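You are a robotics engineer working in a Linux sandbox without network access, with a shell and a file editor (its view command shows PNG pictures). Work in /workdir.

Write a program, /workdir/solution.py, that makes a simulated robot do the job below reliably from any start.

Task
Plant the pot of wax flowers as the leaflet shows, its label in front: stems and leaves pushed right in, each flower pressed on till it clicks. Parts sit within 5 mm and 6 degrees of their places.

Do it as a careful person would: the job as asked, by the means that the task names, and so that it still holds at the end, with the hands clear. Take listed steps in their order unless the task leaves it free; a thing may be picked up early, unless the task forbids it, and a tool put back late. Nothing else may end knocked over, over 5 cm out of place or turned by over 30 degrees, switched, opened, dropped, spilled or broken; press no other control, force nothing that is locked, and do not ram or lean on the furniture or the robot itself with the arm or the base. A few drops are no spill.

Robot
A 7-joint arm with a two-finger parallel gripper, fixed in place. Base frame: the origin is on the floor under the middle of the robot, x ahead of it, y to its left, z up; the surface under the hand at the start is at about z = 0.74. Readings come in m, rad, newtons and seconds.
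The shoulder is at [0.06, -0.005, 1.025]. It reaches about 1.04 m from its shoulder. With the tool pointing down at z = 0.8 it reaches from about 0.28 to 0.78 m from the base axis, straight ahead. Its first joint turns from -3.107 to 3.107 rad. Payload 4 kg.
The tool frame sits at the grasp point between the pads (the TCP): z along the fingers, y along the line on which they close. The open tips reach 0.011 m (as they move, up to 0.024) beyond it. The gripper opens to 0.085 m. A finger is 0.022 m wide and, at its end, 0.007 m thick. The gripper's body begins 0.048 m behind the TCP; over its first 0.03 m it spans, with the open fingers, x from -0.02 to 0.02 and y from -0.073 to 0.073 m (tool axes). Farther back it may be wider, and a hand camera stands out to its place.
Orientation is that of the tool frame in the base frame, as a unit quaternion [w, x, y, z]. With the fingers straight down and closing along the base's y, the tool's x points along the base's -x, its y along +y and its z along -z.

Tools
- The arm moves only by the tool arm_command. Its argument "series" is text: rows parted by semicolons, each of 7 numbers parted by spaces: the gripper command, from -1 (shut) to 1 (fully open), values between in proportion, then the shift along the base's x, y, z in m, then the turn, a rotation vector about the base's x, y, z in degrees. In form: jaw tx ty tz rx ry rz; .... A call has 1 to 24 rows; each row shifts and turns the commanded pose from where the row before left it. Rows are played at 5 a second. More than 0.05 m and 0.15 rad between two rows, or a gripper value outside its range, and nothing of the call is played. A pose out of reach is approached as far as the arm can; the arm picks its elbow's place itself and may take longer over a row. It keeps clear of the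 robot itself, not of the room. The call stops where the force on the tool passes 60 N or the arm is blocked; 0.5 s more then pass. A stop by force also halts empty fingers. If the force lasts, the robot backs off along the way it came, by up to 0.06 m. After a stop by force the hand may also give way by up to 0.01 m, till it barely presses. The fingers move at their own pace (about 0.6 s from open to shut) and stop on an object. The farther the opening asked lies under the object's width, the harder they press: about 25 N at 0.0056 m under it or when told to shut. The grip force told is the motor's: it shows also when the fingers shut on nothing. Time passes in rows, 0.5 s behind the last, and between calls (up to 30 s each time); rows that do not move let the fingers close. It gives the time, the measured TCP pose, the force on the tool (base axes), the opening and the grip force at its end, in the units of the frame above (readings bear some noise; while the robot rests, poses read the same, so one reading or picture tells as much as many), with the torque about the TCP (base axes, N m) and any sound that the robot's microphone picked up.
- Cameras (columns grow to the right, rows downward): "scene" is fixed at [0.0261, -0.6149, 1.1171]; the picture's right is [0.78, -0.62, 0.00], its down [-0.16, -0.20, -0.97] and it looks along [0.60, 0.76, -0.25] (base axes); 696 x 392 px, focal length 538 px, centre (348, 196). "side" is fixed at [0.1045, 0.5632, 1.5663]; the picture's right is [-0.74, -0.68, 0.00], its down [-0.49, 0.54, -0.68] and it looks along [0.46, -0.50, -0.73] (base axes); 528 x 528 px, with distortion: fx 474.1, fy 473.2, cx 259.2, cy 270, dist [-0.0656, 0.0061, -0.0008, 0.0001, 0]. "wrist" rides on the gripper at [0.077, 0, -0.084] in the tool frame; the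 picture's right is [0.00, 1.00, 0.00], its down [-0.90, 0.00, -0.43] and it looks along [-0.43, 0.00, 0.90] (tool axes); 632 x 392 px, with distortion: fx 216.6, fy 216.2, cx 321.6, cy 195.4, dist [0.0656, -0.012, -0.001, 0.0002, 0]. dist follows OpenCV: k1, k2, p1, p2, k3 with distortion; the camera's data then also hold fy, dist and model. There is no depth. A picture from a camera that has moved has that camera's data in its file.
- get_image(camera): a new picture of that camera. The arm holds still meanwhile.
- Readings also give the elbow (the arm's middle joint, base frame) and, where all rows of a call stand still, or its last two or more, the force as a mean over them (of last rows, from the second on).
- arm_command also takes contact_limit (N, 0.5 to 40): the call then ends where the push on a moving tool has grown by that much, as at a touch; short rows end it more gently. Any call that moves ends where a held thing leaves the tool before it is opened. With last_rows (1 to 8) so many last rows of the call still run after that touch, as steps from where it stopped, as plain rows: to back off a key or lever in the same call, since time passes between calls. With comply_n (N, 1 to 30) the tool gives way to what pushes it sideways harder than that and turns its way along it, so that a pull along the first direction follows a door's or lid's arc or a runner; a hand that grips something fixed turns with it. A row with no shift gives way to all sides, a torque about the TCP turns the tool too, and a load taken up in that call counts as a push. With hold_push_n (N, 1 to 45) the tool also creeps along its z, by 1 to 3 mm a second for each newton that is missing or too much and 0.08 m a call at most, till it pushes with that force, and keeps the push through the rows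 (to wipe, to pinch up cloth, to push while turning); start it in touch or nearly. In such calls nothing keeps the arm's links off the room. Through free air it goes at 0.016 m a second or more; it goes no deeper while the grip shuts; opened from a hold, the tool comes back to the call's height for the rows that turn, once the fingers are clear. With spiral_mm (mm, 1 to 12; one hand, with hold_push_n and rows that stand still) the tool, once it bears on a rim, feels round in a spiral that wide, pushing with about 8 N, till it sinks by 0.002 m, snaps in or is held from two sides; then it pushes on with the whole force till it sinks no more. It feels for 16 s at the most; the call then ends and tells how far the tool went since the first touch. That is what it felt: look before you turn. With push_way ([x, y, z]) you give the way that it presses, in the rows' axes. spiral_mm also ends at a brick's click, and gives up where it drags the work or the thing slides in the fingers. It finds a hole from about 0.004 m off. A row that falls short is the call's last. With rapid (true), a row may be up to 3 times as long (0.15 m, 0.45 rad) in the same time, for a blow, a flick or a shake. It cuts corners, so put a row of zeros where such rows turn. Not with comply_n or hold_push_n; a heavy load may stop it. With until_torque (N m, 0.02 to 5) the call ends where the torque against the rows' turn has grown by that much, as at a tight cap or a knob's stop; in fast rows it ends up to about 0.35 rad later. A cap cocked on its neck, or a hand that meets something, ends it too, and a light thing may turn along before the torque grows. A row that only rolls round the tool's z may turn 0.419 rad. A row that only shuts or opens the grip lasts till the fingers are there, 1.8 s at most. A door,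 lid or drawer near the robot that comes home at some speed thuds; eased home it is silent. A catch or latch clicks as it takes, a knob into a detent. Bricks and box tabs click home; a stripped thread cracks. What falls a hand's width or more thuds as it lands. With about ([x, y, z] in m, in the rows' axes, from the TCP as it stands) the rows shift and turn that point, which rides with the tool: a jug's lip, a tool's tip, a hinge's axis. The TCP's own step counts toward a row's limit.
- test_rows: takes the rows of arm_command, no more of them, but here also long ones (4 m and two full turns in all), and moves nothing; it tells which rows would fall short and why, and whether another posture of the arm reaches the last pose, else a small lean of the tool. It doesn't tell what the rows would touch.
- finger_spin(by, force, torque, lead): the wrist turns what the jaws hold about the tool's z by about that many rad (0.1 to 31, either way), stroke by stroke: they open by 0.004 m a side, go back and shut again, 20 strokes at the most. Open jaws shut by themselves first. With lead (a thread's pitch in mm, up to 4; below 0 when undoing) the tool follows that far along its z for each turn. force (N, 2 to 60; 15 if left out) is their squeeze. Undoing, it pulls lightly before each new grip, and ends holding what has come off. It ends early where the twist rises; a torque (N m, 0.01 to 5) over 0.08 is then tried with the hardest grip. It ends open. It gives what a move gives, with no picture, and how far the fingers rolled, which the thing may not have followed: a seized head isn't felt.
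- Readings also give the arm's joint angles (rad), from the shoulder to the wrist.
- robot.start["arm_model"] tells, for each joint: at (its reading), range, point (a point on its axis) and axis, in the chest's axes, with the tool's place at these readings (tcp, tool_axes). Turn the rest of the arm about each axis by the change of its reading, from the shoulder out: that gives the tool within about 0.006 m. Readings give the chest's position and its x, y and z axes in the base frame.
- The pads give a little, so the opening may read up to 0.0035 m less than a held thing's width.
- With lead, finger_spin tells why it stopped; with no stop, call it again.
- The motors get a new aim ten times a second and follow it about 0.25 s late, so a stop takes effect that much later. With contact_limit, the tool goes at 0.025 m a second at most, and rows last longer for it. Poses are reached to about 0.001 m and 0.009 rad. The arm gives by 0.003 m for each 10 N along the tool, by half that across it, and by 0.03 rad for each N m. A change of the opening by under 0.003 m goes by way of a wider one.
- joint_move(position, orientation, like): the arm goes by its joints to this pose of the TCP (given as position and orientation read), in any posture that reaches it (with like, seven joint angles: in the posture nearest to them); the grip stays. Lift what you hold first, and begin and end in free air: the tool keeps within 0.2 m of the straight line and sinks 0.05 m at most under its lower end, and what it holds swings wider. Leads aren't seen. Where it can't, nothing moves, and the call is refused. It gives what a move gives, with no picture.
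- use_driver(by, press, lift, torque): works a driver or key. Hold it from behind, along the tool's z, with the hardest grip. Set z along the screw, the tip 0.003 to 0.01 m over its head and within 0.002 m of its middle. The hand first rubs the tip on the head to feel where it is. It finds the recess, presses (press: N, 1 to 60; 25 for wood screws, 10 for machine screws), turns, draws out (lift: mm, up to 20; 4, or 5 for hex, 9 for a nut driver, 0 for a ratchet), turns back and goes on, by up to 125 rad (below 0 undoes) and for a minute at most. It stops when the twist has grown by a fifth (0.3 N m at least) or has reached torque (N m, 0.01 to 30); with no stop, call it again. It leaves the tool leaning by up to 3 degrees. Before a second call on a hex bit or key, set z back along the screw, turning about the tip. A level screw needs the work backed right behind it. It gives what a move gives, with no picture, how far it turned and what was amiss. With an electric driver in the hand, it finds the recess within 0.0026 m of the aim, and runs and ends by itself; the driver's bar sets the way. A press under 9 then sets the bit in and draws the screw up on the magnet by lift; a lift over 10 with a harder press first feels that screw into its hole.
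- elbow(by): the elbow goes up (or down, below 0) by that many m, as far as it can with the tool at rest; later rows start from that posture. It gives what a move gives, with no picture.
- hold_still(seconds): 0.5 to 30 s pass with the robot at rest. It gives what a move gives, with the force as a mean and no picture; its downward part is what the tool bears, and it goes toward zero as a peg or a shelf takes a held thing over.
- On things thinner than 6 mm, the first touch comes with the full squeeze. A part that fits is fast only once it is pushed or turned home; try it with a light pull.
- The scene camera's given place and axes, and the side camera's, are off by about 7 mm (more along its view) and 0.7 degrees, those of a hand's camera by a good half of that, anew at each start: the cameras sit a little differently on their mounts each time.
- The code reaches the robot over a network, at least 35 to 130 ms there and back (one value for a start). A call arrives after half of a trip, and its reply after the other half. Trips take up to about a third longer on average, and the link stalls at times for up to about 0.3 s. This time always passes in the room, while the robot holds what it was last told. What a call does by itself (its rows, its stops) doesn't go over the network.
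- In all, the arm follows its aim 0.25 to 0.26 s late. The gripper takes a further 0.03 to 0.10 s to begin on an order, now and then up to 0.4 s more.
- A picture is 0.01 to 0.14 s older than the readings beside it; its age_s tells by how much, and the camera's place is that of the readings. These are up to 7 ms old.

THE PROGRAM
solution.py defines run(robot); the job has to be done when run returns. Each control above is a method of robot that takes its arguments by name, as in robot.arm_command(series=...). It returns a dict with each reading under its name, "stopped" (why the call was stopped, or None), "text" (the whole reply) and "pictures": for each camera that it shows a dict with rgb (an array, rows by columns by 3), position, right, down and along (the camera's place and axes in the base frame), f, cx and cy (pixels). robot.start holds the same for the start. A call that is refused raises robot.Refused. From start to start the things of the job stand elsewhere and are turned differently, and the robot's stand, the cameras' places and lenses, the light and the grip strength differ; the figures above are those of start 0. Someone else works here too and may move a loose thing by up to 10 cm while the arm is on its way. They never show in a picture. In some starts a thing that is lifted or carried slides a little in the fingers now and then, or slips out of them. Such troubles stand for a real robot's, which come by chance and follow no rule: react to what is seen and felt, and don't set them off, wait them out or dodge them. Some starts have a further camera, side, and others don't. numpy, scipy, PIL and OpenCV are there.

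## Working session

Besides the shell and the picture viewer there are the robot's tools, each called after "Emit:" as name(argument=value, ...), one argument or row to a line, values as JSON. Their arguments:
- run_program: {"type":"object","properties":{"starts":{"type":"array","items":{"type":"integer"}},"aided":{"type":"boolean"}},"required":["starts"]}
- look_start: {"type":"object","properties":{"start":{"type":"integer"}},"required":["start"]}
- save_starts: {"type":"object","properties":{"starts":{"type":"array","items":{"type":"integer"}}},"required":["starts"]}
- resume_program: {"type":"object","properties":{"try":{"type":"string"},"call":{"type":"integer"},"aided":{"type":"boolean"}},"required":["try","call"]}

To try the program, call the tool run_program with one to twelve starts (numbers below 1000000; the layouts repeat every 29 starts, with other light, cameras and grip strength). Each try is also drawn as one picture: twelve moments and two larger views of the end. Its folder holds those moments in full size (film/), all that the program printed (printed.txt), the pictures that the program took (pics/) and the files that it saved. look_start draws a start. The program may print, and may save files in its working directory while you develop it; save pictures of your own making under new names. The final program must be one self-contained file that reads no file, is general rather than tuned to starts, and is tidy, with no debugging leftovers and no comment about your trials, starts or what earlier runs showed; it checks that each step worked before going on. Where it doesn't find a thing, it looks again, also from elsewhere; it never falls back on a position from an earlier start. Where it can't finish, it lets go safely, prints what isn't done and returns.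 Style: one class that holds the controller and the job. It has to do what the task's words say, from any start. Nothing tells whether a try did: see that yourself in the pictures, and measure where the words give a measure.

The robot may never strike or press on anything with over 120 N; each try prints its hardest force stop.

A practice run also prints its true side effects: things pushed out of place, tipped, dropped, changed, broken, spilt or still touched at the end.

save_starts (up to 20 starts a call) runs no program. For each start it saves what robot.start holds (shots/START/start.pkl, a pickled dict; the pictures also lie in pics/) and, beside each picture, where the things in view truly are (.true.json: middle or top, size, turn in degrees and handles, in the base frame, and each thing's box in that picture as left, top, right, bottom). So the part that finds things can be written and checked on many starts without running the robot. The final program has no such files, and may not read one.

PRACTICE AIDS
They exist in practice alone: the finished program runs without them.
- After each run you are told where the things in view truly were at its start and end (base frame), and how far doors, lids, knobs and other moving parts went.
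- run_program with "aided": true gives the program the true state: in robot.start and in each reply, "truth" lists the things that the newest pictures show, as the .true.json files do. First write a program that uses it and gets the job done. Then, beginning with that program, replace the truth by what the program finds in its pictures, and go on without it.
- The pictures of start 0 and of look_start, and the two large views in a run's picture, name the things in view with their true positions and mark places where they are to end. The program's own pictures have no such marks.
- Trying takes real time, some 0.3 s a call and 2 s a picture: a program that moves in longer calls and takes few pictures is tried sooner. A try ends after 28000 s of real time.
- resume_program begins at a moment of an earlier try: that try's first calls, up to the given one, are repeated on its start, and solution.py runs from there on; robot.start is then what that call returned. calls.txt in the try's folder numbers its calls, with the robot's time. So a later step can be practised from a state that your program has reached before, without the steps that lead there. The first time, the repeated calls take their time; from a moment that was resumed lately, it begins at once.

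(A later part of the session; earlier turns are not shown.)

```bash
cd /workdir; cat src/e_job.py
```

```text
    # ------------------------------------------------------------------ handling

    def rise(self, height, way=None):
        """Backs out along a straight line, also when a first try is cut short."""
        goal = self.tcp + (self.way_out if way is None else way) * height
        if not self.slide(goal, step=0.015):
            self.slide(goal, step=0.015)

    def check_grip(self):
        if self.state["width"] < 0.4 * WIDTH[family(self.held.kind)]:
            kind, self.held, self.stale = self.held.kind, None, True
            raise Setback(f"the {kind} is not in the hand")

    def pick(self, part, way):
        """Takes a loose part, looking at it again all the way down."""
        self.grip(way.opening)
        self.travel(way.joints)
        for back in (0.035, 0.008):
            self.track(part)
            taken = self.skewed(part, way.hold.at, way.skew)
            place, axes = self.tool_pose(way.hold, taken.foot, taken.axis, way.across)
            self.settle(place + UP * back, axes, within=0.002 if back > 0.01 else 0.0012)
        for force in (2.5, 4):
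            self.slide(place - UP * 0.003 * (part.axis[2] < 0.9), axes, step=0.003, contact_limit=force)
            if self.tcp[2] - place[2] < 0.005:
                break
        else:
            part.steady, part.views = False, []
            raise Setback(f"the fingers met something above the {part.kind}")
        self.track(part, strict=False)
        taken = self.skewed(part, way.hold.at, way.skew)
        hold = SimpleNamespace(kind=part.kind, at=way.hold.at, axis=unit(taken.axis @ self.axes * [1, 0, 1]),
                               foot=(taken.foot - self.tcp) @ self.axes * [1, 0, 1])
        self.grip(0.0)
        self.loose, self.held = [other for other in self.loose if other is not part], hold
        self.check_grip()
        hold.view, hold.first_axis = self.look(), hold.axis
        if part.kind == "leaf":
            self.fit_rod(hold.view, sliding=True, swinging=False)
        self.rise(0.075, part.axis if self.sunk(part) else UP)
        self.check_grip()

    def press(self, place, axes, way, force, beyond=0.004):
        """Pushes along -way toward a pose till it meets that force; tells how far short it is."""
        self.slide(place - way * beyond, axes, step=0.004, contact_limit=force)
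        self.check_grip()
        return (self.tcp - place) @ way

    def set_down(self, rest):
        """Lays the held part on the table."""
        hold = self.held
        way = self.easiest(self.reaches(hold, rest.foot, rest.axis, self.obstacles()))
        self.travel(way.joints)
        self.check_grip()
        place, axes = self.tool_pose(hold, rest.foot, rest.axis, way.across)
        self.slide(place + UP * 0.02, axes, step=0.01, contact_limit=3)
        for force in (2, 4, 6):
            if self.press(place, axes, UP, force, beyond=0.012) < 0.003:
                break
        self.held = None
        self.grip(max(TAKING[family(hold.kind)], self.state["width"] + 0.012))
        self.loose.append(loose_part(hold.kind, rest.foot, rest.axis))
        self.rise(0.075)

    def put_away(self):
        """Lays down a part that could not be fitted; a stem or leaf as flat as the hold allows."""
        self.check_grip()
        kind, things = self.held.kind, self.obstacles()
        name = next(step[1] for step in STEPS if step[0] == kind and step not in self.planted)
        rests = list(islice(self.resting_places(loose_part(kind, self.tcp, UP), name, self.tcp), 15))
        for tilt, rest in product((0, 15, 30, 45), rests):
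            rest = loose_part(kind, rest.foot, unit(rest.axis + UP * np.tan(tilt * DEG)))
            if self.reaches(self.held, rest.foot, rest.axis, things):
                self.stale |= tilt > 0
                return self.set_down(rest)
        raise Setback(f"there is no place to lay the {kind} down")

    def move_aside(self, part, way, rest):
        self.pick(part, way)
        self.set_down(rest)

    def observe(self):
        """Measures the pot and the hold again; gives the view."""
        view = self.look()
        self.check_grip()
        self.track_pot(view)
        self.track_hold(view)
        return view

    def hover(self, name):
        """Brings the held part over its seat, first high enough to see whether the pot is still there."""
        self.travel(self.lifted(self.easiest(self.fittings(self.held, name)).joints, 0.06))
        self.observe()
        way = self.easiest(self.fittings(self.held, name))
        self.travel(way.joints)
        self.way_out = self.socket(name)[1]
        return way

    def insert(self, name):
        """Sets the held stem or leaf into its socket and lets go."""
        kind = self.held.kind
        way = self.hover(name)
        short = LEAF_SHORT if kind == "leaf" else 0.0
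        for miss in ROD_NUDGES:
            for gap in (0.015, 0.005):
                self.observe()
                foot, axis = self.seat(kind, name)
                place, axes = self.tool_pose(self.held, foot, axis, way.across)
                place += frame(axis, way.across) @ miss
                self.settle(place + axis * (SOCKET_DEPTH + gap), axes, within=0.002 if gap > 0.005 else 0.0009)
            if any(self.press(place + axis * short, axes, axis, force, 0.0 if short else 0.004) < 0.004 for force in (3, 5)):
                break
            self.slide(place + axis * (SOCKET_DEPTH + 0.02), axes, step=0.01)
        else:
            raise Setback(f"the {kind} did not find its socket")
        if not short:
            self.press(place, axes, axis, 8, beyond=0.008)
        self.held = None
        self.grip(LEAVING[family(kind)])
        if short:
            self.rise(0.04, -self.axes[:, 2])
        self.rise(way.back - short)

    def crown(self, name, views):
        """Presses the held head onto its stem, which these views show, till it clicks; then lets go."""
        kind = self.held.kind
        way = self.hover(name)
        for miss in HEAD_NUDGES:
            views.append(self.observe())
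            foot, axis = self.seat(kind, name)
            place, axes = self.tool_pose(self.held, self.stem_top(views, name) - axis * PEG, axis, way.across)
            place += frame(axis, way.across) @ miss
            self.settle(place + axis * (PEG + 0.005), axes, within=0.0009)
            clicks, views = self.clicks, []
            for force in (4, 8, 14):
                if self.press(place, axes, axis, force, beyond=0.008) > 0.003 or self.clicks > clicks:
                    break
            if self.clicks > clicks:
                break
            self.slide(place + axis * way.back, axes, step=0.01)
        else:
            raise Setback(f"the {kind} did not click")
        place, axes = self.tool_pose(self.held, foot, axis, way.across)
        self.slide(place + axis * ((self.tcp - place) @ axis), axes)
        self.held = None
        self.grip(LEAVING["head"])
        self.rise(way.back)

    def square(self, name):
        """Tells whether a leaf is home and faces the front. If not, pinches its blade, turns it and pushes it in."""
        normal, proud = self.measure_blade(name)
        foot, axis = self.seat("leaf", name)
        front = level(self.pot_yaw - np.pi / 2)
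        normal = normal * np.sign(normal @ front)
        error = np.arctan2(np.cross(normal, front) @ axis, normal @ front)
        self.debug("blade error", name, error / DEG, proud)
        if name in self.pushed and abs(error) < 4 * DEG and proud < 0.003:
            return True
        things, ways = self.obstacles(("leaf", name)), []
        for lean, share, side in product((0, 10, 20, -10), (0, 0.25, 0.5), (1, -1)):
            along = -np.array([np.sin(lean * DEG), 0.0, np.cos(lean * DEG)])
            hold = SimpleNamespace(kind="leaf", foot=UP * 0.018 - along * 0.104, axis=along)
            opening = 0.02 + 0.022 * abs(np.sin(share * error))
            first, last = (self.approaches(hold, foot, axis, [side * across], axis,
                                           [(back, width) for back in (0.0, 0.02, 0.04, 0.075)], things, foot + axis * 0.1)
                           for across, width in ((turn(axis * share * error) @ normal, opening), (front, 0.018)))
            for way, end in product(first, last):
                if np.abs(way.joints - end.joints).max() < 2:
                    way.cost += end.cost + 0.02 * abs(lean) + 3 * abs(share * error)
                    way.opening, way.end = opening, end.across
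                    ways.append(way)
        way = self.easiest(ways)
        self.grip(way.opening)
        self.travel(way.joints)
        self.way_out = axis
        self.track_pot(self.look())
        foot, axis = self.seat("leaf", name)
        place, axes = self.tool_pose(way.hold, foot, axis, way.across)
        self.settle(place + axis * 0.04, axes)
        self.slide(place, axes, step=0.005, contact_limit=4)
        self.grip(0.0)
        place, axes = self.tool_pose(way.hold, foot, axis, way.end)
        self.slide(place + axis * ((self.tcp - place) @ axis), axes)
        self.slide(place - axis * 0.018, axes, step=0.003, contact_limit=4)
        self.grip(0.018)
        self.rise(0.06)
        self.pushed.add(name)
        return False

    def beside_pot(self):
        """The obstacles other than the pot."""
        things = self.obstacles()
        return things[(np.linalg.norm(things[:, :2] - self.pot[:2], axis=1) > RIM_OUTER) | (things[:, 2] < self.table + 0.012)]

    def move_pot(self, amount, shift):
        """Turns and shifts the empty pot on the table with the fingertips pressed on its soil."""
        self.grip(0.078)
        over, things, ways = UP * (self.finger_reach(self.opening) - SOIL_DEPTH), self.beside_pot(), []
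        for side, wrist in product((1, -1), repeat=2):
            axes = frame(-UP, level(self.pot_yaw + side * np.pi / 2))
            joints = self.inverse(self.pot + over + UP * 0.05, axes, wrist)
            room = min(self.clearance(self.pot + over + shift * share, turn(UP * amount * share) @ axes,
                                      self.opening, things) for share in np.linspace(0, 1, 8))
            if joints is not None and abs(joints[6] + amount) < 2.9 and room > 0:
                ways.append(SimpleNamespace(cost=4 * max(0, 1 - room / 0.02), joints=joints, axes=axes))
        way = self.easiest(ways)
        self.travel(way.joints)
        self.track_pot(self.look())
        self.settle(self.pot + over + UP * 0.008, way.axes)
        self.slide(self.pot + over - UP * 0.004, way.axes, step=0.003, contact_limit=3)
        count = int(max(abs(amount) / 0.17, np.linalg.norm(shift) / 0.005)) + 1
        self.command([np.zeros(6)] * 4 + [np.r_[shift, UP * amount] / count] * count, hold_push_n=22)
        self.grip(0.085)
        self.rise(0.07)
        self.pot, self.pot_yaw = self.pot + shift, self.pot_yaw + amount
        self.measure_pot()

    # ------------------------------------------------------------------- the job

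    def shift_from(self, point):
        """The shift that takes the pot farthest from a point while it keeps clear of other things."""
        things = self.beside_pot()
        radii = things[:, 3] + np.where(things[:, 2] < self.table + 0.012, 0.046, RIM_OUTER)

        def room(shift):
            return np.linalg.norm(things[:, :2] - (self.pot + shift)[:2], axis=1) - radii

        shifts = [shift for shift in circle(np.zeros(3), UP, 0.04, 24)
                  if (room(shift) > np.minimum(room(0.0), 0.01)).all()]
        return max(shifts, key=lambda shift: np.linalg.norm(self.pot + shift - point), default=None)

    def make_room(self):
        """Moves a leaf away from the pot while that is still empty and can itself give way; tells whether none is near."""
        for leaf in self.loose:
            middle = leaf.foot + leaf.axis * GRIP_AT["leaf"]
            if leaf.kind == "leaf" and np.linalg.norm((middle - self.pot)[:2]) < 0.13:
                self.make_sure_of(leaf)
                detour, shift = self.plan_detour(leaf, "left"), self.shift_from(middle)
                if (detour is None or detour[0].cost > 3) and shift is not None and np.linalg.norm(self.pot - self.home) < 0.02:
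                    self.move_pot(0.0, shift)
                elif detour is not None:
                    self.move_aside(leaf, *detour)
                else:
                    continue
                return False
        return True

    def face_label(self):
        """Tells whether the pot is where it stood with its label toward the robot; if not, turns it so."""
        error, shift = wrap(np.arctan2(self.pot[1], self.pot[0]) - np.pi / 2 - self.pot_yaw), self.home - self.pot
        astray = np.linalg.norm(shift) > 0.02
        if abs(error) < 6 * DEG and not astray:
            return True
        self.move_pot(np.clip(1.06 * error, -110 * DEG, 110 * DEG), shift * [1, 1, 0] * astray)
        return False

    def make_sure_of(self, part):
        if not part.steady and not part.views:
            self.inspect(part)

    def choose(self, kind, name):
        """The nearest loose part of this kind that can be fitted from where it lies; if none can, the nearest."""
        parts = sorted((part for part in self.loose if part.kind == kind),
                       key=lambda part: np.linalg.norm(part.foot - self.socket(name)[0]))
        if not parts:
            self.stale = True
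            raise Setback(f"the {kind} was not seen")
        for part in parts:
            self.make_sure_of(part)
            way = self.plan(part, name)
            if way is not None:
                return part, way
        return parts[0], None

    def fit(self, kind, name):
        """Fits a part, or lays it where it can be taken better."""
        head = family(kind) == "head"
        part, way = self.choose(kind, name)
        if way is None:
            detour = self.plan_detour(part, name)
            if detour is None:
                self.lose(part, "is out of the hand's reach")
            return self.move_aside(part, *detour)
        views = self.verify(stem_step(name)) if head else []
        self.pick(part, self.plan(part, name) if head else way)
        if abs(self.state["width"] / WIDTH[family(kind)] - 1) > 0.3:
            raise Setback(f"the {kind} is not held as planned")
        self.track_hold(self.look())
        try:
            self.crown(name, views) if head else self.insert(name)
        except Setback:
            # A stem or leaf that has left the fingers may have dropped into its socket.
            if head or self.held is not None:
                raise
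            self.rise(0.075)
        self.planted.append((kind, name))
        if kind != "leaf":
            self.verify((kind, name), [self.look()])

    def carry_out(self, kind, name):
        """Works on a step; tells whether it is done."""
        if stem_step(name) not in self.planted:
            self.pushed.discard(name)
            self.fit(*stem_step(name))
        elif (kind, name) not in self.planted:
            self.fit(kind, name)
        return (kind, name) in self.planted and (kind != "leaf" or self.square(name))

    def audit(self):
        """Looks once more whether every flower is in its place."""
        views = self.views_of(self.pot + UP * 0.08, 0.22, ((250, 60), (180, 65), (110, 60), (40, 60)))
        for step in STEPS:
            if family(step[0]) == "head" and step in self.planted:
                self.verify(step, views)
        return True

    def recover(self):
        """Finds what was lost and empties the hand."""
        if self.pot_lost and self.pot is not None:
            self.place_pot(self.seek_pot())
            self.measure_pot()
        if self.held is not None:
            self.put_away()

    def persist(self, task, *details):
        """Repeats a task till it tells that it is done, putting right what went wrong; tells whether it was."""
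        for _ in range(TRIES):
            try:
                self.recover()
                if self.stale:
                    self.survey()
                if task(*details):
                    return True
            except (Setback, self.robot.Refused) as trouble:
                print(f"Setback: {trouble}.")
                self.debug("setback", trouble)
                if self.tcp[2] < self.table + 0.3:
                    self.rise(0.06)
        return False

    def plant(self):
        """Does the job as far as it can; gives what is left undone."""
        if not (self.persist(self.make_room) or self.pot is not None) or not self.persist(self.face_label):
            return ["the pot is not turned with its label in front", "nothing is planted"]
        for _ in range(2):
            for index, step in enumerate(STEPS):
                if not self.persist(self.carry_out, *step):
                    return [f"{kind} ({name})" for kind, name in STEPS[index:]]
            self.persist(self.audit)
            if len(self.planted) == len(STEPS):
                return []
        return [f"{kind} ({name})" for kind, name in STEPS if (kind, name) not in self.planted]

    def work(self):
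        undone = self.plant()
        for _ in range(3):
            try:
                if self.held is not None:
                    self.put_away()
                self.travel(self.lifted(self.joints, max(0.0, self.table + 0.35 - self.tcp[2])))
                break
            except (Setback, self.robot.Refused) as trouble:
                print(f"Setback: {trouble}.")
        print(f"Not done: {'; '.join(undone)}." if undone else "The pot is planted.")
```

```bash
cd /workdir; cat src/c_plan.py
```

```text
    # ------------------------------------------------------- shapes and clearance

    @staticmethod
    def finger_reach(opening):
        """How far the fingertips stand beyond the TCP."""
        return np.sqrt(0.0594 ** 2 - (opening / 2 - 0.005) ** 2) - 0.0354

    def hand_boxes(self, opening):
        """The hand as boxes in the tool frame: their low and their high corners."""
        tip, side = self.finger_reach(opening), opening / 2
        finger = [(0.011, side, side + 0.008, tip - 0.006, tip),
                  (0.011, side, side + 0.013, tip - 0.037, tip - 0.006),
                  (0.0135, side, side + 0.022, tip - 0.046, tip - 0.037),
                  (0.02, side - 0.002, side + 0.031, tip - 0.06, tip - 0.042),
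                  (0.02, side - 0.01, max(0.047, side + 0.031), -0.05, tip - 0.058),
                  (0.02, 0.0, 0.063 + 0.24 * side, -0.095, -0.05)]
        boxes = [(-x, x, *sorted((sign * inner, sign * outer)), low, high)
                 for x, inner, outer, low, high in finger for sign in (1, -1)]
        boxes += [(-0.055, 0.038, -0.038, 0.038, -0.14, -0.08), (0.03, 0.098, -0.022, 0.022, -0.118, -0.083),
                  (0.0, 0.08, -0.045, 0.045, -0.168, -0.138), (-0.046, 0.046, -0.046, 0.046, -0.36, -0.14)]
        return np.array(boxes)[:, ::2], np.array(boxes)[:, 1::2]

    def socket(self, name):
        """Mouth and axis of a socket."""
        bearing, distance, tilt = SOCKETS[name]
        out = level(self.pot_yaw + bearing)
        return self.pot + out * distance, out * np.sin(tilt) + UP * np.cos(tilt)

    def seat(self, kind, name):
        """Foot and axis of a part once it is home."""
        mouth, axis = self.socket(name)
        foot = mouth - axis * SOCKET_DEPTH
        if family(kind) == "head":
            foot = foot + axis * (LENGTH[stem_step(name)[0]] - PEG)
        return foot, axis

    @staticmethod
    def spheres(kind, foot, axis):
        """A part as spheres: rows of x, y, z and radius."""
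        length = LENGTH[kind]
        if family(kind) == "head":
            rings = [np.c_[circle(foot + axis * height, axis, radius, 12), np.full(12, 0.006)]
                     for height, radius in ((0.006, 0.006), (0.6 * length, 0.017), (length - 0.006, 0.015))]
            return np.vstack(rings)
        along = np.arange(0.003, length, 0.006)
        if kind == "leaf":
            radii = np.maximum(ROD, 0.016 * np.sqrt(np.clip(1 - ((along - BLADE_AT) / 0.025) ** 2, 0, 1)))
        else:
            radii = np.where(abs(along - GRIP_AT[kind]) < 0.008, COLLAR, ROD)
        return np.c_[foot + np.outer(along, axis), radii]

    def parts(self, *ignored):
        """The loose and the planted parts as spheres, but for the given loose parts or steps."""
        things = [self.spheres(part.kind, part.foot, part.axis) for part in self.loose
                  if not any(part is other for other in ignored)]
        planted = [self.spheres(step[0], *self.seat(*step)) for step in self.planted if step not in ignored]
        things += [part[part[:, 2] > self.pot[2]] for part in planted]
        return np.vstack(things + [np.empty((0, 4))])

    def obstacles(self, *ignored):
        """Everything on the table as spheres, but for the given loose parts or steps."""
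        things = [self.backdrop, self.holder, self.parts(*ignored)]
        if self.pot is not None:
            for depth, radius in ((0.004, 0.056), (0.018, 0.056), (0.035, 0.05), (0.055, 0.046),
                                  (0.004, 0.04), (0.004, 0.025), (0.004, 0.01)):
                things.append(np.c_[circle(self.pot - UP * depth, UP, radius, 40), np.full(40, 0.004)])
        return np.vstack(things)

    def clearance(self, place, axes, opening, things, held=None, table=True):
        """Least distance of the hand, and of what it holds, from the things and the table."""
        low, high = self.hand_boxes(opening)
        heights = place[2] + np.minimum(low * axes[2], high * axes[2]).sum(1) - self.table
        room = heights.min() if table else heights[4:].min()
        points = (things[:, :3] - place) @ axes
        near = (np.abs(points - [0.02, 0, -0.1]) < [0.2, 0.14, 0.32]).all(1)
        points, radii = points[near], things[near, 3]
        if not len(points):
            return min(room, 0.06)
        gaps = np.maximum(np.maximum(low[:, None] - points, points - high[:, None]), 0)
        room = min(room, (np.sqrt((gaps ** 2).sum(2).min(0)) - radii).min())
        if held is not None:
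            load = self.spheres(held.kind, held.foot, held.axis)[::2]
            apart = np.linalg.norm(points[:, None] - load[:, :3], axis=2) - load[:, 3] - radii[:, None]
            room = min(room, apart.min(), place[2] + (load[:, :3] @ axes[2] - load[:, 3]).min() - self.table)
        return min(room, 0.06)

    @staticmethod
    def sight(eye, target, things):
        """Least distance of the things from a line of sight."""
        way = target - eye
        share = np.clip((things[:, :3] - eye) @ way / (way @ way), 0, 1 - 0.012 / np.linalg.norm(way))
        return (np.linalg.norm(eye + np.outer(share, way) - things[:, :3], axis=1) - things[:, 3]).min()

    # ------------------------------------------------------------------ planning

    @staticmethod
    def tool_pose(hold, foot, axis, across):
        """Tool pose that gives a held part this foot and axis, the fingers closing along across."""
        axes = frame(axis, across) @ frame(hold.axis, ACROSS).T
        return foot - axes @ hold.foot, axes

    def holding(self, part, lean, across, at):
        """The hold at that distance from the foot, as deep in the fingers as the table allows.

        The part's foot leans toward the camera by lean.
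        """
        axis = -np.array([np.sin(lean), 0.0, np.cos(lean)])
        hold = SimpleNamespace(kind=part.kind, foot=UP * 0.011 - axis * at, axis=axis, at=at)
        place, axes = self.tool_pose(hold, part.foot, part.axis, across)
        tips = place[2] + axes[2, 2] * self.finger_reach(WIDTH[family(part.kind)]) - 0.011 * abs(axes[2, 0])
        hold.foot += axes[2] * min(0.0, tips - self.table)
        return hold

    def approaches(self, hold, foot, axis, sides, way, stations, things, target, shade=None):
        """Rates the straight approaches to a pose, one for each closing direction in sides.

        Stations are pairs of distance back along way and opening; from the last
        one the camera has to see the target.
        """
        things = things[np.linalg.norm(things[:, :3] - foot, axis=1) < 0.45]
        found = []
        for across in sides:
            place, axes = self.tool_pose(hold, foot, axis, across)
            if axes[2, 2] > 0.1:
                continue
            for wrist in (1, -1):
                postures = [self.inverse(place + way * back, axes, wrist) for back, _ in stations]
                if any(joints is None for joints in postures) or np.ptp(postures, axis=0).max() > 1.2:
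                    continue
                room = min(self.clearance(place + way * back, axes, opening, things, table=False)
                           for back, opening in stations)
                if room < 0.001:
                    break
                view = self.sight(place + way * stations[-1][0] + axes @ CAMERA_AT, target, things)
                cost = (4 * max(0, 1 - room / 0.02) ** 2 + 3 * np.clip(1 - view / 0.012, 0, 1)
                        + max(4 * max(0, 0.3 - self.play(q)) + 4 * max(0, 0.4 - abs(q[5]))
                              + 3 * max(0, 0.6 - q[3]) for q in postures))
                found.append(SimpleNamespace(cost=cost, room=room, joints=postures[-1], across=across,
                                             hold=hold, back=stations[-1][0], opening=stations[0][1]))
        return found

    @staticmethod
    def sides(axis, lean):
        """The closing directions to try on a part that stands or lies with this axis."""
        if abs(axis[2]) > 0.9:
            return circle(np.zeros(3), axis, 1.0, 36)
        return [unit(np.cross(UP, axis)) * (1 if lean >= 0 else -1)]

    def reaches(self, hold, foot, axis, things, opening=None):
        """Ways to come down on a loose part in this pose, or to set it down so."""
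        stations = [(back, opening or TAKING[family(hold.kind)]) for back in (0.003, 0.025, 0.05, 0.075)]
        return self.approaches(hold, foot, axis, self.sides(axis, -hold.axis[0]), UP, stations, things,
                               foot + axis * hold.at)

    @staticmethod
    def skewed(part, at, skew):
        """A lying part as it is once fingers that close askew on it have turned it."""
        axis = turn(UP * skew) @ part.axis
        return loose_part(part.kind, part.foot + (part.axis - axis) * at, axis)

    def picks(self, part, things, lean, at, skew=0.0):
        """Ways to take a loose part at that distance from its foot."""
        part = self.skewed(part, at, skew)
        hold = self.holding(part, lean, self.sides(part.axis, lean)[0], at)
        opening = TAKING[family(part.kind)] + 0.022 * abs(skew) + 0.028 * (part.kind == "leaf" and at > 0.07)
        ways = self.reaches(hold, part.foot, part.axis, things, opening)
        for way in ways:
            way.skew = skew
        return ways

    def fittings(self, hold, name):
        """Ways to bring a held part to its seat."""
        foot, axis = self.seat(hold.kind, name)
        if family(hold.kind) == "head":
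            backs, things, target = (0.0, 0.015, 0.03, 0.055), self.obstacles(stem_step(name)), foot
        else:
            backs = (LEAF_SHORT if hold.kind == "leaf" else 0.0, 0.03, 0.045, 0.075)
            things, target = self.obstacles(), self.socket(name)[0] + axis * 0.003
        return self.approaches(hold, foot, axis, circle(np.zeros(3), axis, 1.0, 36), axis,
                               [(back, LEAVING[family(hold.kind)]) for back in backs], things, target)

    def effort(self, goal, start=None):
        """Cost of going to a posture from another, or from the present one."""
        start = self.joints if start is None else start
        return 0.25 * np.abs(goal - start).max() + 0.5 * (goal[5] * start[5] < 0)

    def easiest(self, ways):
        if not ways:
            raise Setback("there is no room for the hand")
        return min(ways, key=lambda way: way.cost + self.effort(way.joints))

    def pairs(self, picks, sequels):
        """Each pick with the cost of it and of its best sequel."""
        return [(pick.cost + self.effort(pick.joints)
                 + min(way.cost + self.effort(way.joints, pick.joints) for way in sequels), pick)
                for pick in picks if sequels]

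    def plan(self, part, name):
        """The best way to pick a part such that it can be fitted in the same hold, or None."""
        if not part.steady:
            return None
        leans, rated = (0, 10, 20, 30, 40) if part.axis[2] > 0.9 else (40, 45, 50), []
        for lean in leans:
            picks = self.picks(part, self.obstacles(part), lean * DEG, GRIP_AT[part.kind])
            if picks:
                rated += [(cost + 0.03 * (lean - leans[0]), pick)
                          for cost, pick in self.pairs(picks, self.fittings(picks[0].hold, name))]
        return min(rated, key=lambda pair: pair[0])[1] if rated else None

    def resting_places(self, part, name, near):
        """Poses on open table that bring a part closer to being fitted, the handiest first."""
        things = self.obstacles(part)
        spots = self.bare[cKDTree(things[:, :2]).query(self.bare[:, :2])[0] > 0.04 + LENGTH[part.kind] / 3]
        spots = spots[np.linalg.norm(spots[:, :2] - self.pot[:2], axis=1) > 0.17]
        awkward = np.abs(np.linalg.norm(spots[:, :2] - self.shoulder[:2], axis=1) - 0.55)
        spots = spots[np.argsort(np.linalg.norm(spots - near, axis=1) + 2 * awkward)]
        for spot, swing in product(spots[:150:6], (0, 45, -45, 90, -90)):
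            axis, height = -level(self.outward(spot) + swing * DEG), RESTING[family(part.kind)]
            if family(part.kind) == "head" and part.axis[2] > -0.5:
                axis, height = UP, LENGTH[part.kind] / 2
            rest = loose_part(part.kind, spot + UP * height - axis * LENGTH[part.kind] / 2, axis,
                              steady=family(part.kind) != "head" or axis[2] > 0.9)
            if not rest.steady or self.plan(rest, name):
                yield rest

    def plan_detour(self, part, name):
        """A pick for a part that cannot be fitted from where it lies, and where to set it down; or None."""
        things, usual, picks = self.obstacles(part), GRIP_AT[part.kind], []
        rod = family(part.kind) != "head"
        places = [usual * share for share in (1, 0.7, 0.45, 0.2)] + [BLADE_AT] * (part.kind == "leaf")
        for at, skew in product(places, np.arange(-2, 3) * 20 * DEG) if rod else [(usual, 0.0)]:
            turned = self.skewed(part, at, skew)
            load = self.spheres(part.kind, turned.foot, turned.axis)
            if skew and (cKDTree(things[:, :3]).query(load[:, :3])[0] - load[:, 3]).min() < 0.008:
                continue
            for lean in range(-150, 151, 15):
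                for way in self.picks(part, things, lean * DEG, at, skew):
                    way.cost += rod * 0.005 * abs(abs(lean) - 90) + 15 * abs(at - usual) + 1.5 * abs(skew)
                    picks.append(way)
        picks = sorted(picks, key=lambda way: way.cost)[:40]
        for rest in self.resting_places(part, name, part.foot) if picks else ():
            rated = [pair for pick in picks
                     for pair in self.pairs([pick], self.reaches(pick.hold, rest.foot, rest.axis, things))]
            if rated:
                return min(rated, key=lambda pair: pair[0])[1], rest
        return None

    def camera_pose(self, target, distance, heading, pitch):
        """Tool pose in which the camera looks at a target, along a heading and down by pitch."""
        along = level(heading) * np.cos(pitch) - UP * np.sin(pitch)
        axes = frame(along, level(heading + np.pi / 2)) @ turn(ACROSS * CAMERA_PITCH)
        return target - along * distance - axes @ CAMERA_AT, axes

    def viewpoint(self, target, distance, heading, pitch):
        """Goes where the camera has about this view; tells whether such a place was free."""
        things = self.obstacles()
        for farther, steeper in ((0, 0), (0.03, 0), (0, 12), (0.06, 0), (0.04, 12), (0.1, 10), (0, -12), (0.05, -20)):
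            place, axes = self.camera_pose(target, distance + farther, heading, pitch + steeper * DEG)
            postures = [q for q in (self.inverse(place, axes, 1), self.inverse(place, axes, -1)) if q is not None]
            if postures and self.clearance(place, axes, self.opening, things, self.held) > 0.03:
                with suppress(NoWay):
                    self.travel(min(postures, key=self.effort))
                    return True
        return False
```

```bash
cd /workdir; sed -n 1,400p src/d_see.py
```

```text
    # ------------------------------------------------------------------ pictures

    def look(self):
        """A new picture from the wrist camera, freed of distortion."""
        reply = self.robot.get_image(camera="wrist")
        self.take({**self.state, **reply})
        picture = reply["pictures"]["wrist"]
        lens = np.array([[picture["f"], 0, picture["cx"]],
                         [0, picture.get("fy", picture["f"]), picture["cy"]], [0, 0, 1]], float)
        size = picture["rgb"].shape[1::-1]
        source = cv2.initUndistortRectifyMap(lens, np.array(picture.get("dist", np.zeros(5)), float),
                                             None, lens, size, cv2.CV_32FC1)
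        rgb = cv2.remap(picture["rgb"].astype(np.float32), *source, cv2.INTER_CUBIC, borderMode=cv2.BORDER_REPLICATE)
        axes = frame(np.array(picture["along"], float), np.array(picture["down"], float))
        view = SimpleNamespace(rgb=np.maximum(rgb, 0), lens=lens, eye=np.array(picture["position"], float), axes=axes,
                               free=cv2.remap(np.ones(size[::-1], np.uint8), *source, cv2.INTER_NEAREST),
                               load=np.empty((0, 4)), maps={})
        if self.held is not None:
            view.load = self.spheres(self.held.kind, self.tcp + self.axes @ self.held.foot, self.axes @ self.held.axis)
        for low, high in list(zip(*self.hand_boxes(self.state["width"])))[:12]:
            self.blot(view, view.free, self.tcp + np.array(list(product(*zip(low, high)))) @ self.axes.T)
        return view

    def camera(self, view, mount=None):
        """Place and axes of the camera, corrected for how it sits on its mount."""
        mount = self.mount if mount is None else mount
        return view.eye + view.axes @ mount[:3], view.axes @ turn(mount[3:6])

    def project(self, view, points, mount=None):
        eye, axes = self.camera(view, mount)
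        rays = (points - eye) @ (axes @ view.lens.T)
        return rays[..., :2] / np.maximum(rays[..., 2:], 0.002)

    def blot(self, view, mask, points, value=0):
        """Paints over the part of a mask in which a convex body appears."""
        cv2.fillConvexPoly(mask, cv2.convexHull(np.round(self.project(view, points)).astype(np.int32)), value)

    def flatten(self, view, picture, height):
        """A picture laid onto the plan's grid at this height over the table."""
        eye, axes = self.camera(view)
        origin = np.r_[self.corner, self.table + height] - eye
        mapping = view.lens @ axes.T @ np.column_stack([[0, CELL, 0], [CELL, 0, 0], origin])
        return cv2.warpPerspective(picture, mapping, (CELLS, CELLS), flags=cv2.INTER_LINEAR | cv2.WARP_INVERSE_MAP)

    def shade(self, view, name):
        """How strongly each pixel shows a colour or a pattern."""
        if name not in view.maps:
            red, green, blue = cv2.split((view.rgb / self.white + 0.03).astype(np.float32))
            tint = np.log(red / green) + 1j * np.log(blue / green)
            light = np.log(red + green + blue)
            if name in TINTS:
                hue, strength = TINTS[name]
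                off = np.abs(np.angle(tint * np.exp(-1j * hue)))
                shade = (ramp(off, 24 * DEG, 12 * DEG) * ramp(np.abs(tint) / strength, 0.3, 0.65)
                         * ramp(np.abs(tint) / strength, 2.2, 1.7))
            elif name in ("white head", "print"):
                grain = blur(np.minimum(np.abs(light - blur(light, 2)), 0.12) * ramp(np.abs(tint), 0.2, 0.13), 2)
                shade = ramp(grain, 0.012, 0.035) * ramp(blur(np.clip(tint.imag, -0.05, 0.1), 2), -0.01, 0.02)
            elif name == "sprig":
                shade = ramp((green - np.maximum(red, blue)) / (0.25 * green + 0.08), 0.1, 0.35)
                shade = cv2.morphologyEx(shade, cv2.MORPH_TOPHAT, np.ones((35, 35)))
            else:
                shade = {"green": (green - np.maximum(red, blue)) / 0.17,
                         "rim": (red - (green + blue) / 2) / 0.3, "light": light / 0.4,
                         "soil": ramp(light, 0.5, 0.2) * ramp(tint.real, 0.05, 0.15),
                         "coloured": ramp(np.abs(tint), 0.1, 0.2), "table": ramp(np.abs(tint), 0.075, 0.055)}[name]
            view.maps[name] = shade.astype(np.float32)
        return view.maps[name]

    def consensus(self, views, pictures, height, quorum=1.5):
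        """The mean of the views' pictures on the grid at this height; less where few views see it."""
        total, count = sum(self.flatten(view, cv2.merge([picture * view.free, view.free.astype(np.float32)]), height)
                           for view, picture in zip(views, pictures)).transpose(2, 0, 1)
        return total / np.maximum(count, quorum)

    def plan_of(self, views, name, height, quorum=1.5):
        return self.consensus(views, [self.shade(view, name) for view in views], height, quorum)

    def on_grid(self, cells, height):
        """The points that belong to these cells, at this height over the table."""
        cells = np.asarray(cells)
        return np.concatenate([self.corner + cells * CELL, np.full(cells.shape[:-1] + (1,), self.table + height)], -1)

    # ------------------------------------------------------------------ outlines

    @staticmethod
    def piece(shade, points, slack=0.0004, sign=1, facing=0):
        """A convex piece of a body that stands out in a shade; its edge is true to within slack.

        With facing, only the edge toward (+1) or away from (-1) the camera shows.
        """
        return SimpleNamespace(shade=shade, points=np.vstack(points), slack=slack, sign=sign, facing=facing)

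    def part_body(self, kind, foot, axis, across=None, hidden=0.0):
        """A part as convex pieces, less the length that is hidden at its foot."""
        def turned(*profile):
            return [circle(UP * along, UP, radius, 20) for along, radius in profile]

        length = LENGTH[kind]
        if family(kind) == "head":
            pieces = [self.piece("green", turned((0.0, BASE), (BASE_HEIGHT, BASE))),
                      self.piece(kind, turned(*PETAL_SHAPE[kind]), slack=0.002)]
        else:
            pieces = [self.piece("green", turned((hidden + 0.001, 0.0028), (length - 0.02, 0.0028)))]
        if kind == "leaf":
            blade = [circle(np.zeros(3), way, 1.0, 24) * BLADE_SIZE + UP * BLADE_AT for way in np.eye(3)]
            pieces.append(self.piece("green", blade, slack=0.0006))
        elif family(kind) == "stem":
            pieces += [self.piece("green", turned(*np.add(shape, (length, 0)))) for shape in (COLLAR_SHAPE, PEG_SHAPE)]
        if across is None:
            across = UP if abs(axis[2]) < 0.9 else ACROSS
        return SimpleNamespace(pieces=pieces, place=foot, axes=frame(axis, across), solid=True)

    def pot_body(self, place, yaw, rings=True):
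        """The edges of the pot's rim and of its sockets' rings."""
        pieces = [self.piece("rim", [circle(np.zeros(3), UP, RIM_OUTER, 90)], facing=-1),
                  self.piece("rim", [circle(np.zeros(3), UP, RIM_INNER, 90)], sign=-1, facing=1)]
        for bearing, distance, tilt in SOCKETS.values() if rings else ():
            axis = level(bearing) * np.sin(tilt) + UP * np.cos(tilt)
            pieces.append(self.piece("rim", [circle(level(bearing) * distance, axis, RING, 20)]))
        return SimpleNamespace(pieces=pieces, place=place, axes=turn(UP * yaw), solid=False)

    def outline(self, view, body):
        """For each piece, the visible stretch of the body's outline: points, pixels, outward normals."""
        eye = (self.camera(view)[0] - body.place) @ body.axes
        hulls = []
        for piece in body.pieces:
            pixels = self.project(view, body.place + piece.points @ body.axes.T)
            order = cv2.convexHull(pixels.astype(np.float32), returnPoints=False)[:, 0]
            sides = pixels[np.roll(order, -1)] - pixels[order]
            lengths = np.linalg.norm(sides, axis=1) + 1e-9
            hulls.append((piece, piece.points[order], pixels[order], sides[:, ::-1] * [1, -1] / lengths[:, None],
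                          lengths, np.linalg.norm(piece.points.mean(0) - eye)))
        for piece, corners, _, normals, lengths, distance in hulls:
            steps = np.arange(0, lengths.sum(), max(1.5, lengths.sum() / 160))
            side, share = np.divmod(np.interp(steps, np.r_[0, np.cumsum(lengths)], np.arange(len(lengths) + 1)), 1)
            side = side.astype(int)
            points = corners[side] + share[:, None] * (np.roll(corners, -1, 0) - corners)[side]
            pixels = self.project(view, body.place + points @ body.axes.T)
            shown = (sample(view.free, pixels) > 0.99) & (piece.facing * (points * (eye - points))[:, :2].sum(1) > -5e-4)
            for other, _, vertices, outward, _, other_distance in hulls if body.solid else ():
                if other is not piece and (other.shade == piece.shade or other_distance < distance):
                    shown &= (pixels @ outward.T - (vertices * outward).sum(1)).max(1) > 1
            if shown.any():
                yield piece, points[shown], pixels[shown], normals[side[shown]], view.lens[0, 0] / distance

    def contrast(self, views, body, least=0.0):
        """Sums along a body's outline by how much the step in its shades (1 at most) exceeds least."""
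        total = 0.0
        for view in views:
            for piece, _, pixels, normals, scale in self.outline(view, body):
                shade, span = self.shade(view, piece.shade), normals * (1 + piece.slack * scale)
                step = piece.sign * (sample(shade, pixels - span) - sample(shade, pixels + span))
                total += (np.tanh(2 * step) - least).sum()
        return total

    def edges(self, view, body, reach):
        """Seeks each outline point's edge within reach pixels: points, normals, edge pixels, precision."""
        for piece, points, pixels, normals, scale in self.outline(view, body):
            slack = 0.4 + piece.slack * scale
            offsets = np.arange(-reach - 2 * slack, reach + 2 * slack, 0.25)
            line, span = pixels[:, None] + offsets[:, None] * normals[:, None], normals[:, None] * (0.4 + slack / 2)
            shade = self.shade(view, piece.shade)
            steps = piece.sign * (sample(shade, line - span) - sample(shade, line + span))
            best = (steps * (1 - 0.4 * (offsets / offsets[0]) ** 2)).argmax(1).clip(1, len(offsets) - 2)
            before, peak, after = (steps[np.arange(len(best)), best + k] for k in (-1, 0, 1))
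            shift = offsets[best] + 0.125 * np.clip((after - before) / np.maximum(2 * peak - before - after, 1e-3), -4, 4)
            yield (points, normals, pixels + shift[:, None] * normals, np.full(len(best), slack),
                   ramp(peak, 0.05, 0.15) * (best > 1) * (best < len(offsets) - 2))

    def align(self, views, body, moves, reaches=REACHES):
        """Moves a body till its outline lies on the views' edges; gives the share of it that does.

        Each row of moves is a likely error: a shift, a turn and, optionally, a change of the mount.
        """
        moves = np.array([np.r_[move, np.zeros(12 - len(move))] for move in moves])
        start, values = (body.place, body.axes, self.mount), np.zeros(len(moves))

        def posed(amounts):
            change = amounts @ moves
            return start[0] + change[:3], turn(change[3:6]) @ start[1], start[2] + change[6:]

        def misses(amounts):
            place, axes, mount = posed(amounts)
            return np.concatenate([((self.project(view, place + points @ axes.T, mount) - pixels) * normals).sum(1) / slack
                                   for view, (points, normals, pixels, slack, _) in found])

        for reach in reaches:
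            found = [(view, list(self.edges(view, body, reach))) for view in views]
            found = [(view, [np.concatenate(column) for column in zip(*rows)]) for view, rows in found if rows]
            if not found:
                return 0.0
            sure = np.concatenate([columns[4] for _, columns in found])
            miss = misses(values)
            slopes = np.column_stack([misses(values + 0.01 * step) - miss for step in np.eye(len(values))]) / 0.01
            change = np.zeros(len(values))
            for width in np.geomspace(2 * reach, 0.8, 8):
                weighted = slopes.T * 0.25 * sure / (1 + ((miss + slopes @ change) / width) ** 2) ** 2
                change = -np.linalg.solve(weighted @ slopes + np.eye(len(values)), weighted @ miss + values)
            values = values + change
            body.place, body.axes, self.mount = posed(values)
        return (sure * (np.abs(misses(values)) < 1.5)).sum() / (len(sure) + 5)

    def support(self, views, body):
        """The share of a body's outline that lies on the views' edges."""
        return self.align(views, body, [np.zeros(3)], (1.5,))

    def without(self, view, things):
        """A view in which these spheres are masked."""
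        free = view.free.copy()
        eye, axes = self.camera(view)
        depths = (things[:, :3] - eye) @ axes[:, 2]
        for pixel, radius, depth in zip(self.project(view, things[:, :3]), things[:, 3], depths):
            if depth > 0.01:
                cv2.circle(free, np.round(pixel).astype(int).tolist(), int(2.5 + radius * view.lens[0, 0] / depth), 0, -1)
        return SimpleNamespace(**{**vars(view), "free": free})

    # ------------------------------------------------------------------- the pot

    def spot_pot(self, views):
        """Where a dark disc with a clay rim shows best on the grid, or None."""
        soil, clay = (self.plan_of(views, name, POT_HEIGHT, quorum=1) for name in ("soil", "clay"))
        score = ((ring_mean(soil, 0, 0.05) - ring_mean(soil, 0.066, 0.08))
                 * (ring_mean(clay, 0.052, 0.06) - ring_mean(clay, 0.066, 0.08) / 2))
        self.debug("pot score", score.max(), np.where(np.hypot(*(np.mgrid[:CELLS, :CELLS] - np.reshape(summit(score), (2, 1, 1)))) > 25, score, 0).max())
        return self.on_grid(summit(score), POT_HEIGHT) if score.max() > 0.1 else None

    def fit_pot(self, views):
        """Measures the pot, and with it the camera's mount; tells whether every view bears that out."""
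        mount, moves = self.mount, [*SHIFTS[:2] * 0.01, SHIFTS[2] * 0.001, *MOUNT_ERRORS * self.mount_doubt]
        rim = self.pot_body(self.pot, 0.0, rings=False)
        self.align(self.masked(views), rim, moves, (14, 8, 4, 2, 1))
        self.pot = rim.place
        bare = [self.without(view, view.load) for view in views]
        self.pot_yaw += max(np.arange(-90, 90, 2) * DEG,
                            key=lambda angle: self.contrast(bare, self.pot_body(self.pot, self.pot_yaw + angle)))
        body, views = self.pot_body(self.pot, self.pot_yaw), self.masked(views)
        self.align(views, body, [*moves, TURNS[2] * 0.03], (2.5, 1.5, 1, 1))
        self.pot, self.pot_yaw = body.place, np.arctan2(body.axes[1, 0], body.axes[0, 0])
        supports = [self.support([view], body) for view in views]
        self.debug("pot fit", self.pot, self.pot_yaw / DEG, np.round(supports, 2), self.mount)
        if min(supports) < 0.35:
            self.mount = mount
        return min(supports) >= 0.35

    def label_score(self, views, place, yaw):
        """Above 0 if the label is on the side that this yaw takes for the front, below if opposite."""
        score = 0.0
        for view, side in product(views, (1, -1)):
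            outward = np.array([side * level(yaw + bearing * DEG) for bearing in range(-105, -74, 6)] * 3)
            wall = place + outward * 0.049 - np.outer(np.repeat([0.038, 0.045, 0.052], 6), UP)
            rays, pixels = self.camera(view)[0] - wall, self.project(view, wall)
            shown = ((rays * outward).sum(1) > 0.65 * rays[:, 2]) & (sample(view.free, pixels) > 0.99)
            score += side * (shown * (0.5 - sample(self.shade(view, "coloured"), pixels))).mean()
        return score

    # ------------------------------------------------------- finding things on the table

    def orient(self, views, bearing):
        """Centres the grid on a bearing and takes the table's colour there as neutral."""
        middle = np.r_[self.shoulder[:2], self.table] + 0.5 * level(bearing)
        self.corner = middle[:2] - CELL * CELLS / 2
        points = np.vstack([circle(middle, UP, radius, 150) for radius in (0.05, 0.1, 0.15, 0.2)])
        colours = np.vstack([np.column_stack([sample(layer, self.project(view, points))
                                              for layer in (*cv2.split(view.rgb), view.free)]) for view in views])
        colours = colours[colours[:, 3] > 0.99, :3] + 1
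        self.white = np.median(colours[:, 1]) * np.median(colours / colours[:, 1:2], axis=0)
        for view in views:
            view.maps.clear()

    def rectangle(self, plan, depth, width, bearings, behind):
        """The rectangle that stands out best in a plan: its score, its bearing, the middle of its near side."""
        rows, columns, found = int(depth / CELL), int(width / CELL), []
        for bearing in bearings:
            mapping = cv2.getRotationMatrix2D((CELLS / 2, CELLS / 2), -bearing / DEG, 1)
            turned = cv2.warpAffine(plan, mapping, plan.shape)
            inside, whole = (cv2.boxFilter(turned, -1, (columns + 2 * rim, rows + rim + rim * behind),
                                           anchor=(columns // 2 + rim, rim), normalize=False) for rim in (0, 10))
            rim_area = (columns + 20) * (rows + 10 + 10 * behind) - rows * columns
            score = inside / (rows * columns) - (whole - inside) / rim_area
            row, column = summit(score)
            cell = (cv2.invertAffineTransform(mapping) @ [column, row - 0.5, 1])[::-1]
            found.append((score.max(), bearing, self.on_grid(cell, 0)))
        return max(found, key=lambda candidate: candidate[0])

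    def map_furniture(self, views):
        """Finds the leaflet, the holder and the boxes, and where the table is bare."""
        def sheet(corner, sides, counts):
            shares = np.mgrid[0:1:counts[0] * 1j, 0:1:counts[1] * 1j].reshape(2, -1).T
            return corner + shares @ np.array(sides)

        width, depth, height = LEAFLET
        score, bearing, front = self.rectangle(ramp(self.plan_of(views, "print", 0.008), 0.1, 0.5), 0.042, width,
                                               self.outward(self.pot) + np.arange(-40, 41, 2) * DEG, behind=False)
        self.debug("leaflet", score, bearing, front)
        side = level(bearing + np.pi / 2) * width
        leaflet = sheet(front + 0.014 * level(bearing) - side / 2, [side, depth * level(bearing) + height * UP], (36, 28))

        width, depth, height = HOLDER
        score = min(score, (found := self.rectangle(self.plan_of(views, "wood", height), depth, width,
                                                    np.arange(0, 180, 3) * DEG, behind=True))[0])
        self.debug("holder", *found)
        if score < 0.35:
            raise Setback("the leaflet and the stem holder were not both seen")
        side, back = level(found[1] + np.pi / 2) * (width - 0.01), level(found[1]) * (depth - 0.01)
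        holder = sheet(found[2] + 0.005 * level(found[1]) - side / 2 + (height - 0.006) * UP, [side, back], (18, 10))

        table = self.plan_of(views, "table", 0, quorum=0.5)
        cells = self.on_grid(np.moveaxis(np.mgrid[:CELLS, :CELLS], 0, -1), 0)
        behind, aside = (cells - front) @ level(bearing), np.abs((cells - front) @ level(bearing + np.pi / 2))
        boxes = (table < 0.45) & (aside > LEAFLET[0] / 2 + 0.02) & (np.abs(behind - 0.11) < 0.14)
        boxes = binary_fill_holes(cv2.morphologyEx(boxes.astype(np.uint8), cv2.MORPH_CLOSE, disc(0.01)))
        boxes = cv2.morphologyEx(boxes.astype(np.uint8), cv2.MORPH_OPEN, disc(0.028))
        walls = cells[boxes > cv2.erode(boxes, disc(CELL))][::4]
        backdrop = np.vstack([leaflet, cells[::5, ::5][boxes[::5, ::5] > 0] + UP * (BOX_HEIGHT - 0.006)]
                             + [walls + UP * height for height in np.arange(BOX_HEIGHT - 0.006, 0, -0.015)])
        self.backdrop, self.holder = (np.c_[points, np.full(len(points), 0.006)]
                                      for points in (backdrop, np.vstack([holder, holder - 0.016 * UP])))
        reach = np.linalg.norm(cells[..., :2] - self.shoulder[:2], axis=2)
        taken = cv2.dilate(boxes | self.footprint(leaflet), disc(0.009))
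        _, patches, sizes, _ = cv2.connectedComponentsWithStats(cv2.erode((table > 0.7).astype(np.uint8), disc(0.02)))
        top = self.footprint(cells[patches == 1 + sizes[1:, cv2.CC_STAT_AREA].argmax()])
        self.field = (top > taken) & (behind < 0.1) & (np.abs(reach - 0.56) < 0.36)
        bare = cv2.erode(((table > 0.6) & self.field & (behind < 0)).astype(np.uint8), disc(0.045))
        self.bare = cells[::5, ::5][bare[::5, ::5] > 0]

    def footprint(self, points):
        """The cells of the grid that lie under a convex body."""
        corners = ((points[:, :2] - self.corner) / CELL)[:, ::-1].astype(np.int32)
        return cv2.fillConvexPoly(np.zeros((CELLS, CELLS), np.uint8), cv2.convexHull(corners), 1)

    def over_holder(self, point):
        return np.linalg.norm(self.holder[:, :2] - point[:2], axis=1).min() < 0.01

    def sunk(self, part):
        """How much of a loose part's length is inside the holder or the pot."""
        in_pot = np.linalg.norm(part.foot[:2] - self.pot[:2]) < 0.04
        if part.axis[2] < 0.85 or not (in_pot or self.over_holder(part.foot)):
            return 0.0
        return max(0.0, (self.table + (POT_HEIGHT if in_pot else HOLDER[2]) - part.foot[2]) / part.axis[2])

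    def body_of(self, part):
        return self.part_body(part.kind, part.foot, part.axis, hidden=self.sunk(part))

    def pot_hull(self):
        return np.vstack([circle(self.pot - UP * depth, UP, radius, 24)
                          for depth, radius in ((0, 0.062), (0.016, 0.062), (POT_HEIGHT, 0.046))])

    def masked(self, views, *shown, pot=False):
        """The views with the known parts masked, but for the given loose parts or steps; with pot, that too."""
        things = self.parts(*shown)
        views = [self.without(view, np.vstack([things, view.load])) for view in views]
        for view in views if pot else ():
            self.blot(view, view.free, self.pot_hull())
        return views

    def clear_of(self, views, part):
        """The views with all masked that could hide a loose part or be taken for it."""
        top = max(part.foot[2], part.foot[2] + part.axis[2] * LENGTH[part.kind])
        return self.masked(views, part, pot=top < self.pot[2] - 0.02)

    def refine(self, part, views, doubt=0.003, reaches=REACHES):
        """Fits a loose part to views; a steady one keeps to its rest. Gives the share of its outline seen."""
        body = self.body_of(part)
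        middle = part.axis * LENGTH[part.kind] / 2
        turns = [body.axes[:, 0], body.axes[:, 1]]
        if not part.steady:
            shifts, amount = SHIFTS, 0.15 if family(part.kind) == "head" else 0.08
        elif family(part.kind) == "head":
            shifts, turns, amount = SHIFTS[:2], [], 0.0
        else:
            shifts, turns, amount = (SHIFTS[:2], turns, 0.015) if part.axis[2] > 0.9 else (SHIFTS[:2], [UP], 0.04)
        support = self.align(views, body, [*shifts * doubt, *(amount * pivot(middle, way) for way in turns)], reaches)
        part.foot, part.axis = body.place, body.axes[:, 2]
        return support

    def come_to_rest(self, part):
        """Marks a part as steady if it stands or lies squarely, and puts it exactly so."""
        length, head = LENGTH[part.kind], family(part.kind) == "head"
        middle = part.foot + part.axis * length / 2
        floor = self.table + self.over_holder(part.foot) * (HOLDER[2] if head else HOLDER_FLOOR)
        if part.axis[2] > (0.9 if head else 0.98) and abs(middle[2] - length / 2 - floor) < 0.008:
            part.axis, part.steady = UP if head else part.axis, True
            part.foot = np.r_[(middle - part.axis * length / 2)[:2], floor]
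        elif not head and abs(part.axis[2]) * length < 0.012 and middle[2] < self.table + 0.011:
            part.axis = unit(unit(part.axis * [1, 1, 0]) + UP * (part.kind != "leaf") * (COLLAR - ROD) / length)
            part.foot, part.steady = np.r_[middle[:2], self.table + 0.005] - part.axis * length / 2, True

    def turn_head(self, part, views):
        """Finds which way a head points, by trying it all round about the middle of its petals."""
        height = PETAL_SHAPE[part.kind][1][0]
        middle, tries = part.foot + part.axis * height, []
        axes = [UP, -UP] + [way for tilt in np.arange(25, 160, 22) * DEG
                            for way in circle(UP * np.cos(tilt), UP, np.sin(tilt), int(15 * np.sin(tilt)) + 2)]
        axes.sort(key=lambda axis: -self.contrast(views, self.part_body(part.kind, middle - axis * height, axis), 0.25))
        for axis in [UP] + axes[:5]:
            turned = loose_part(part.kind, middle - axis * height, axis)
            self.refine(turned, views)
            tries.append((self.contrast(views, self.body_of(turned), 0.25), turned))
```

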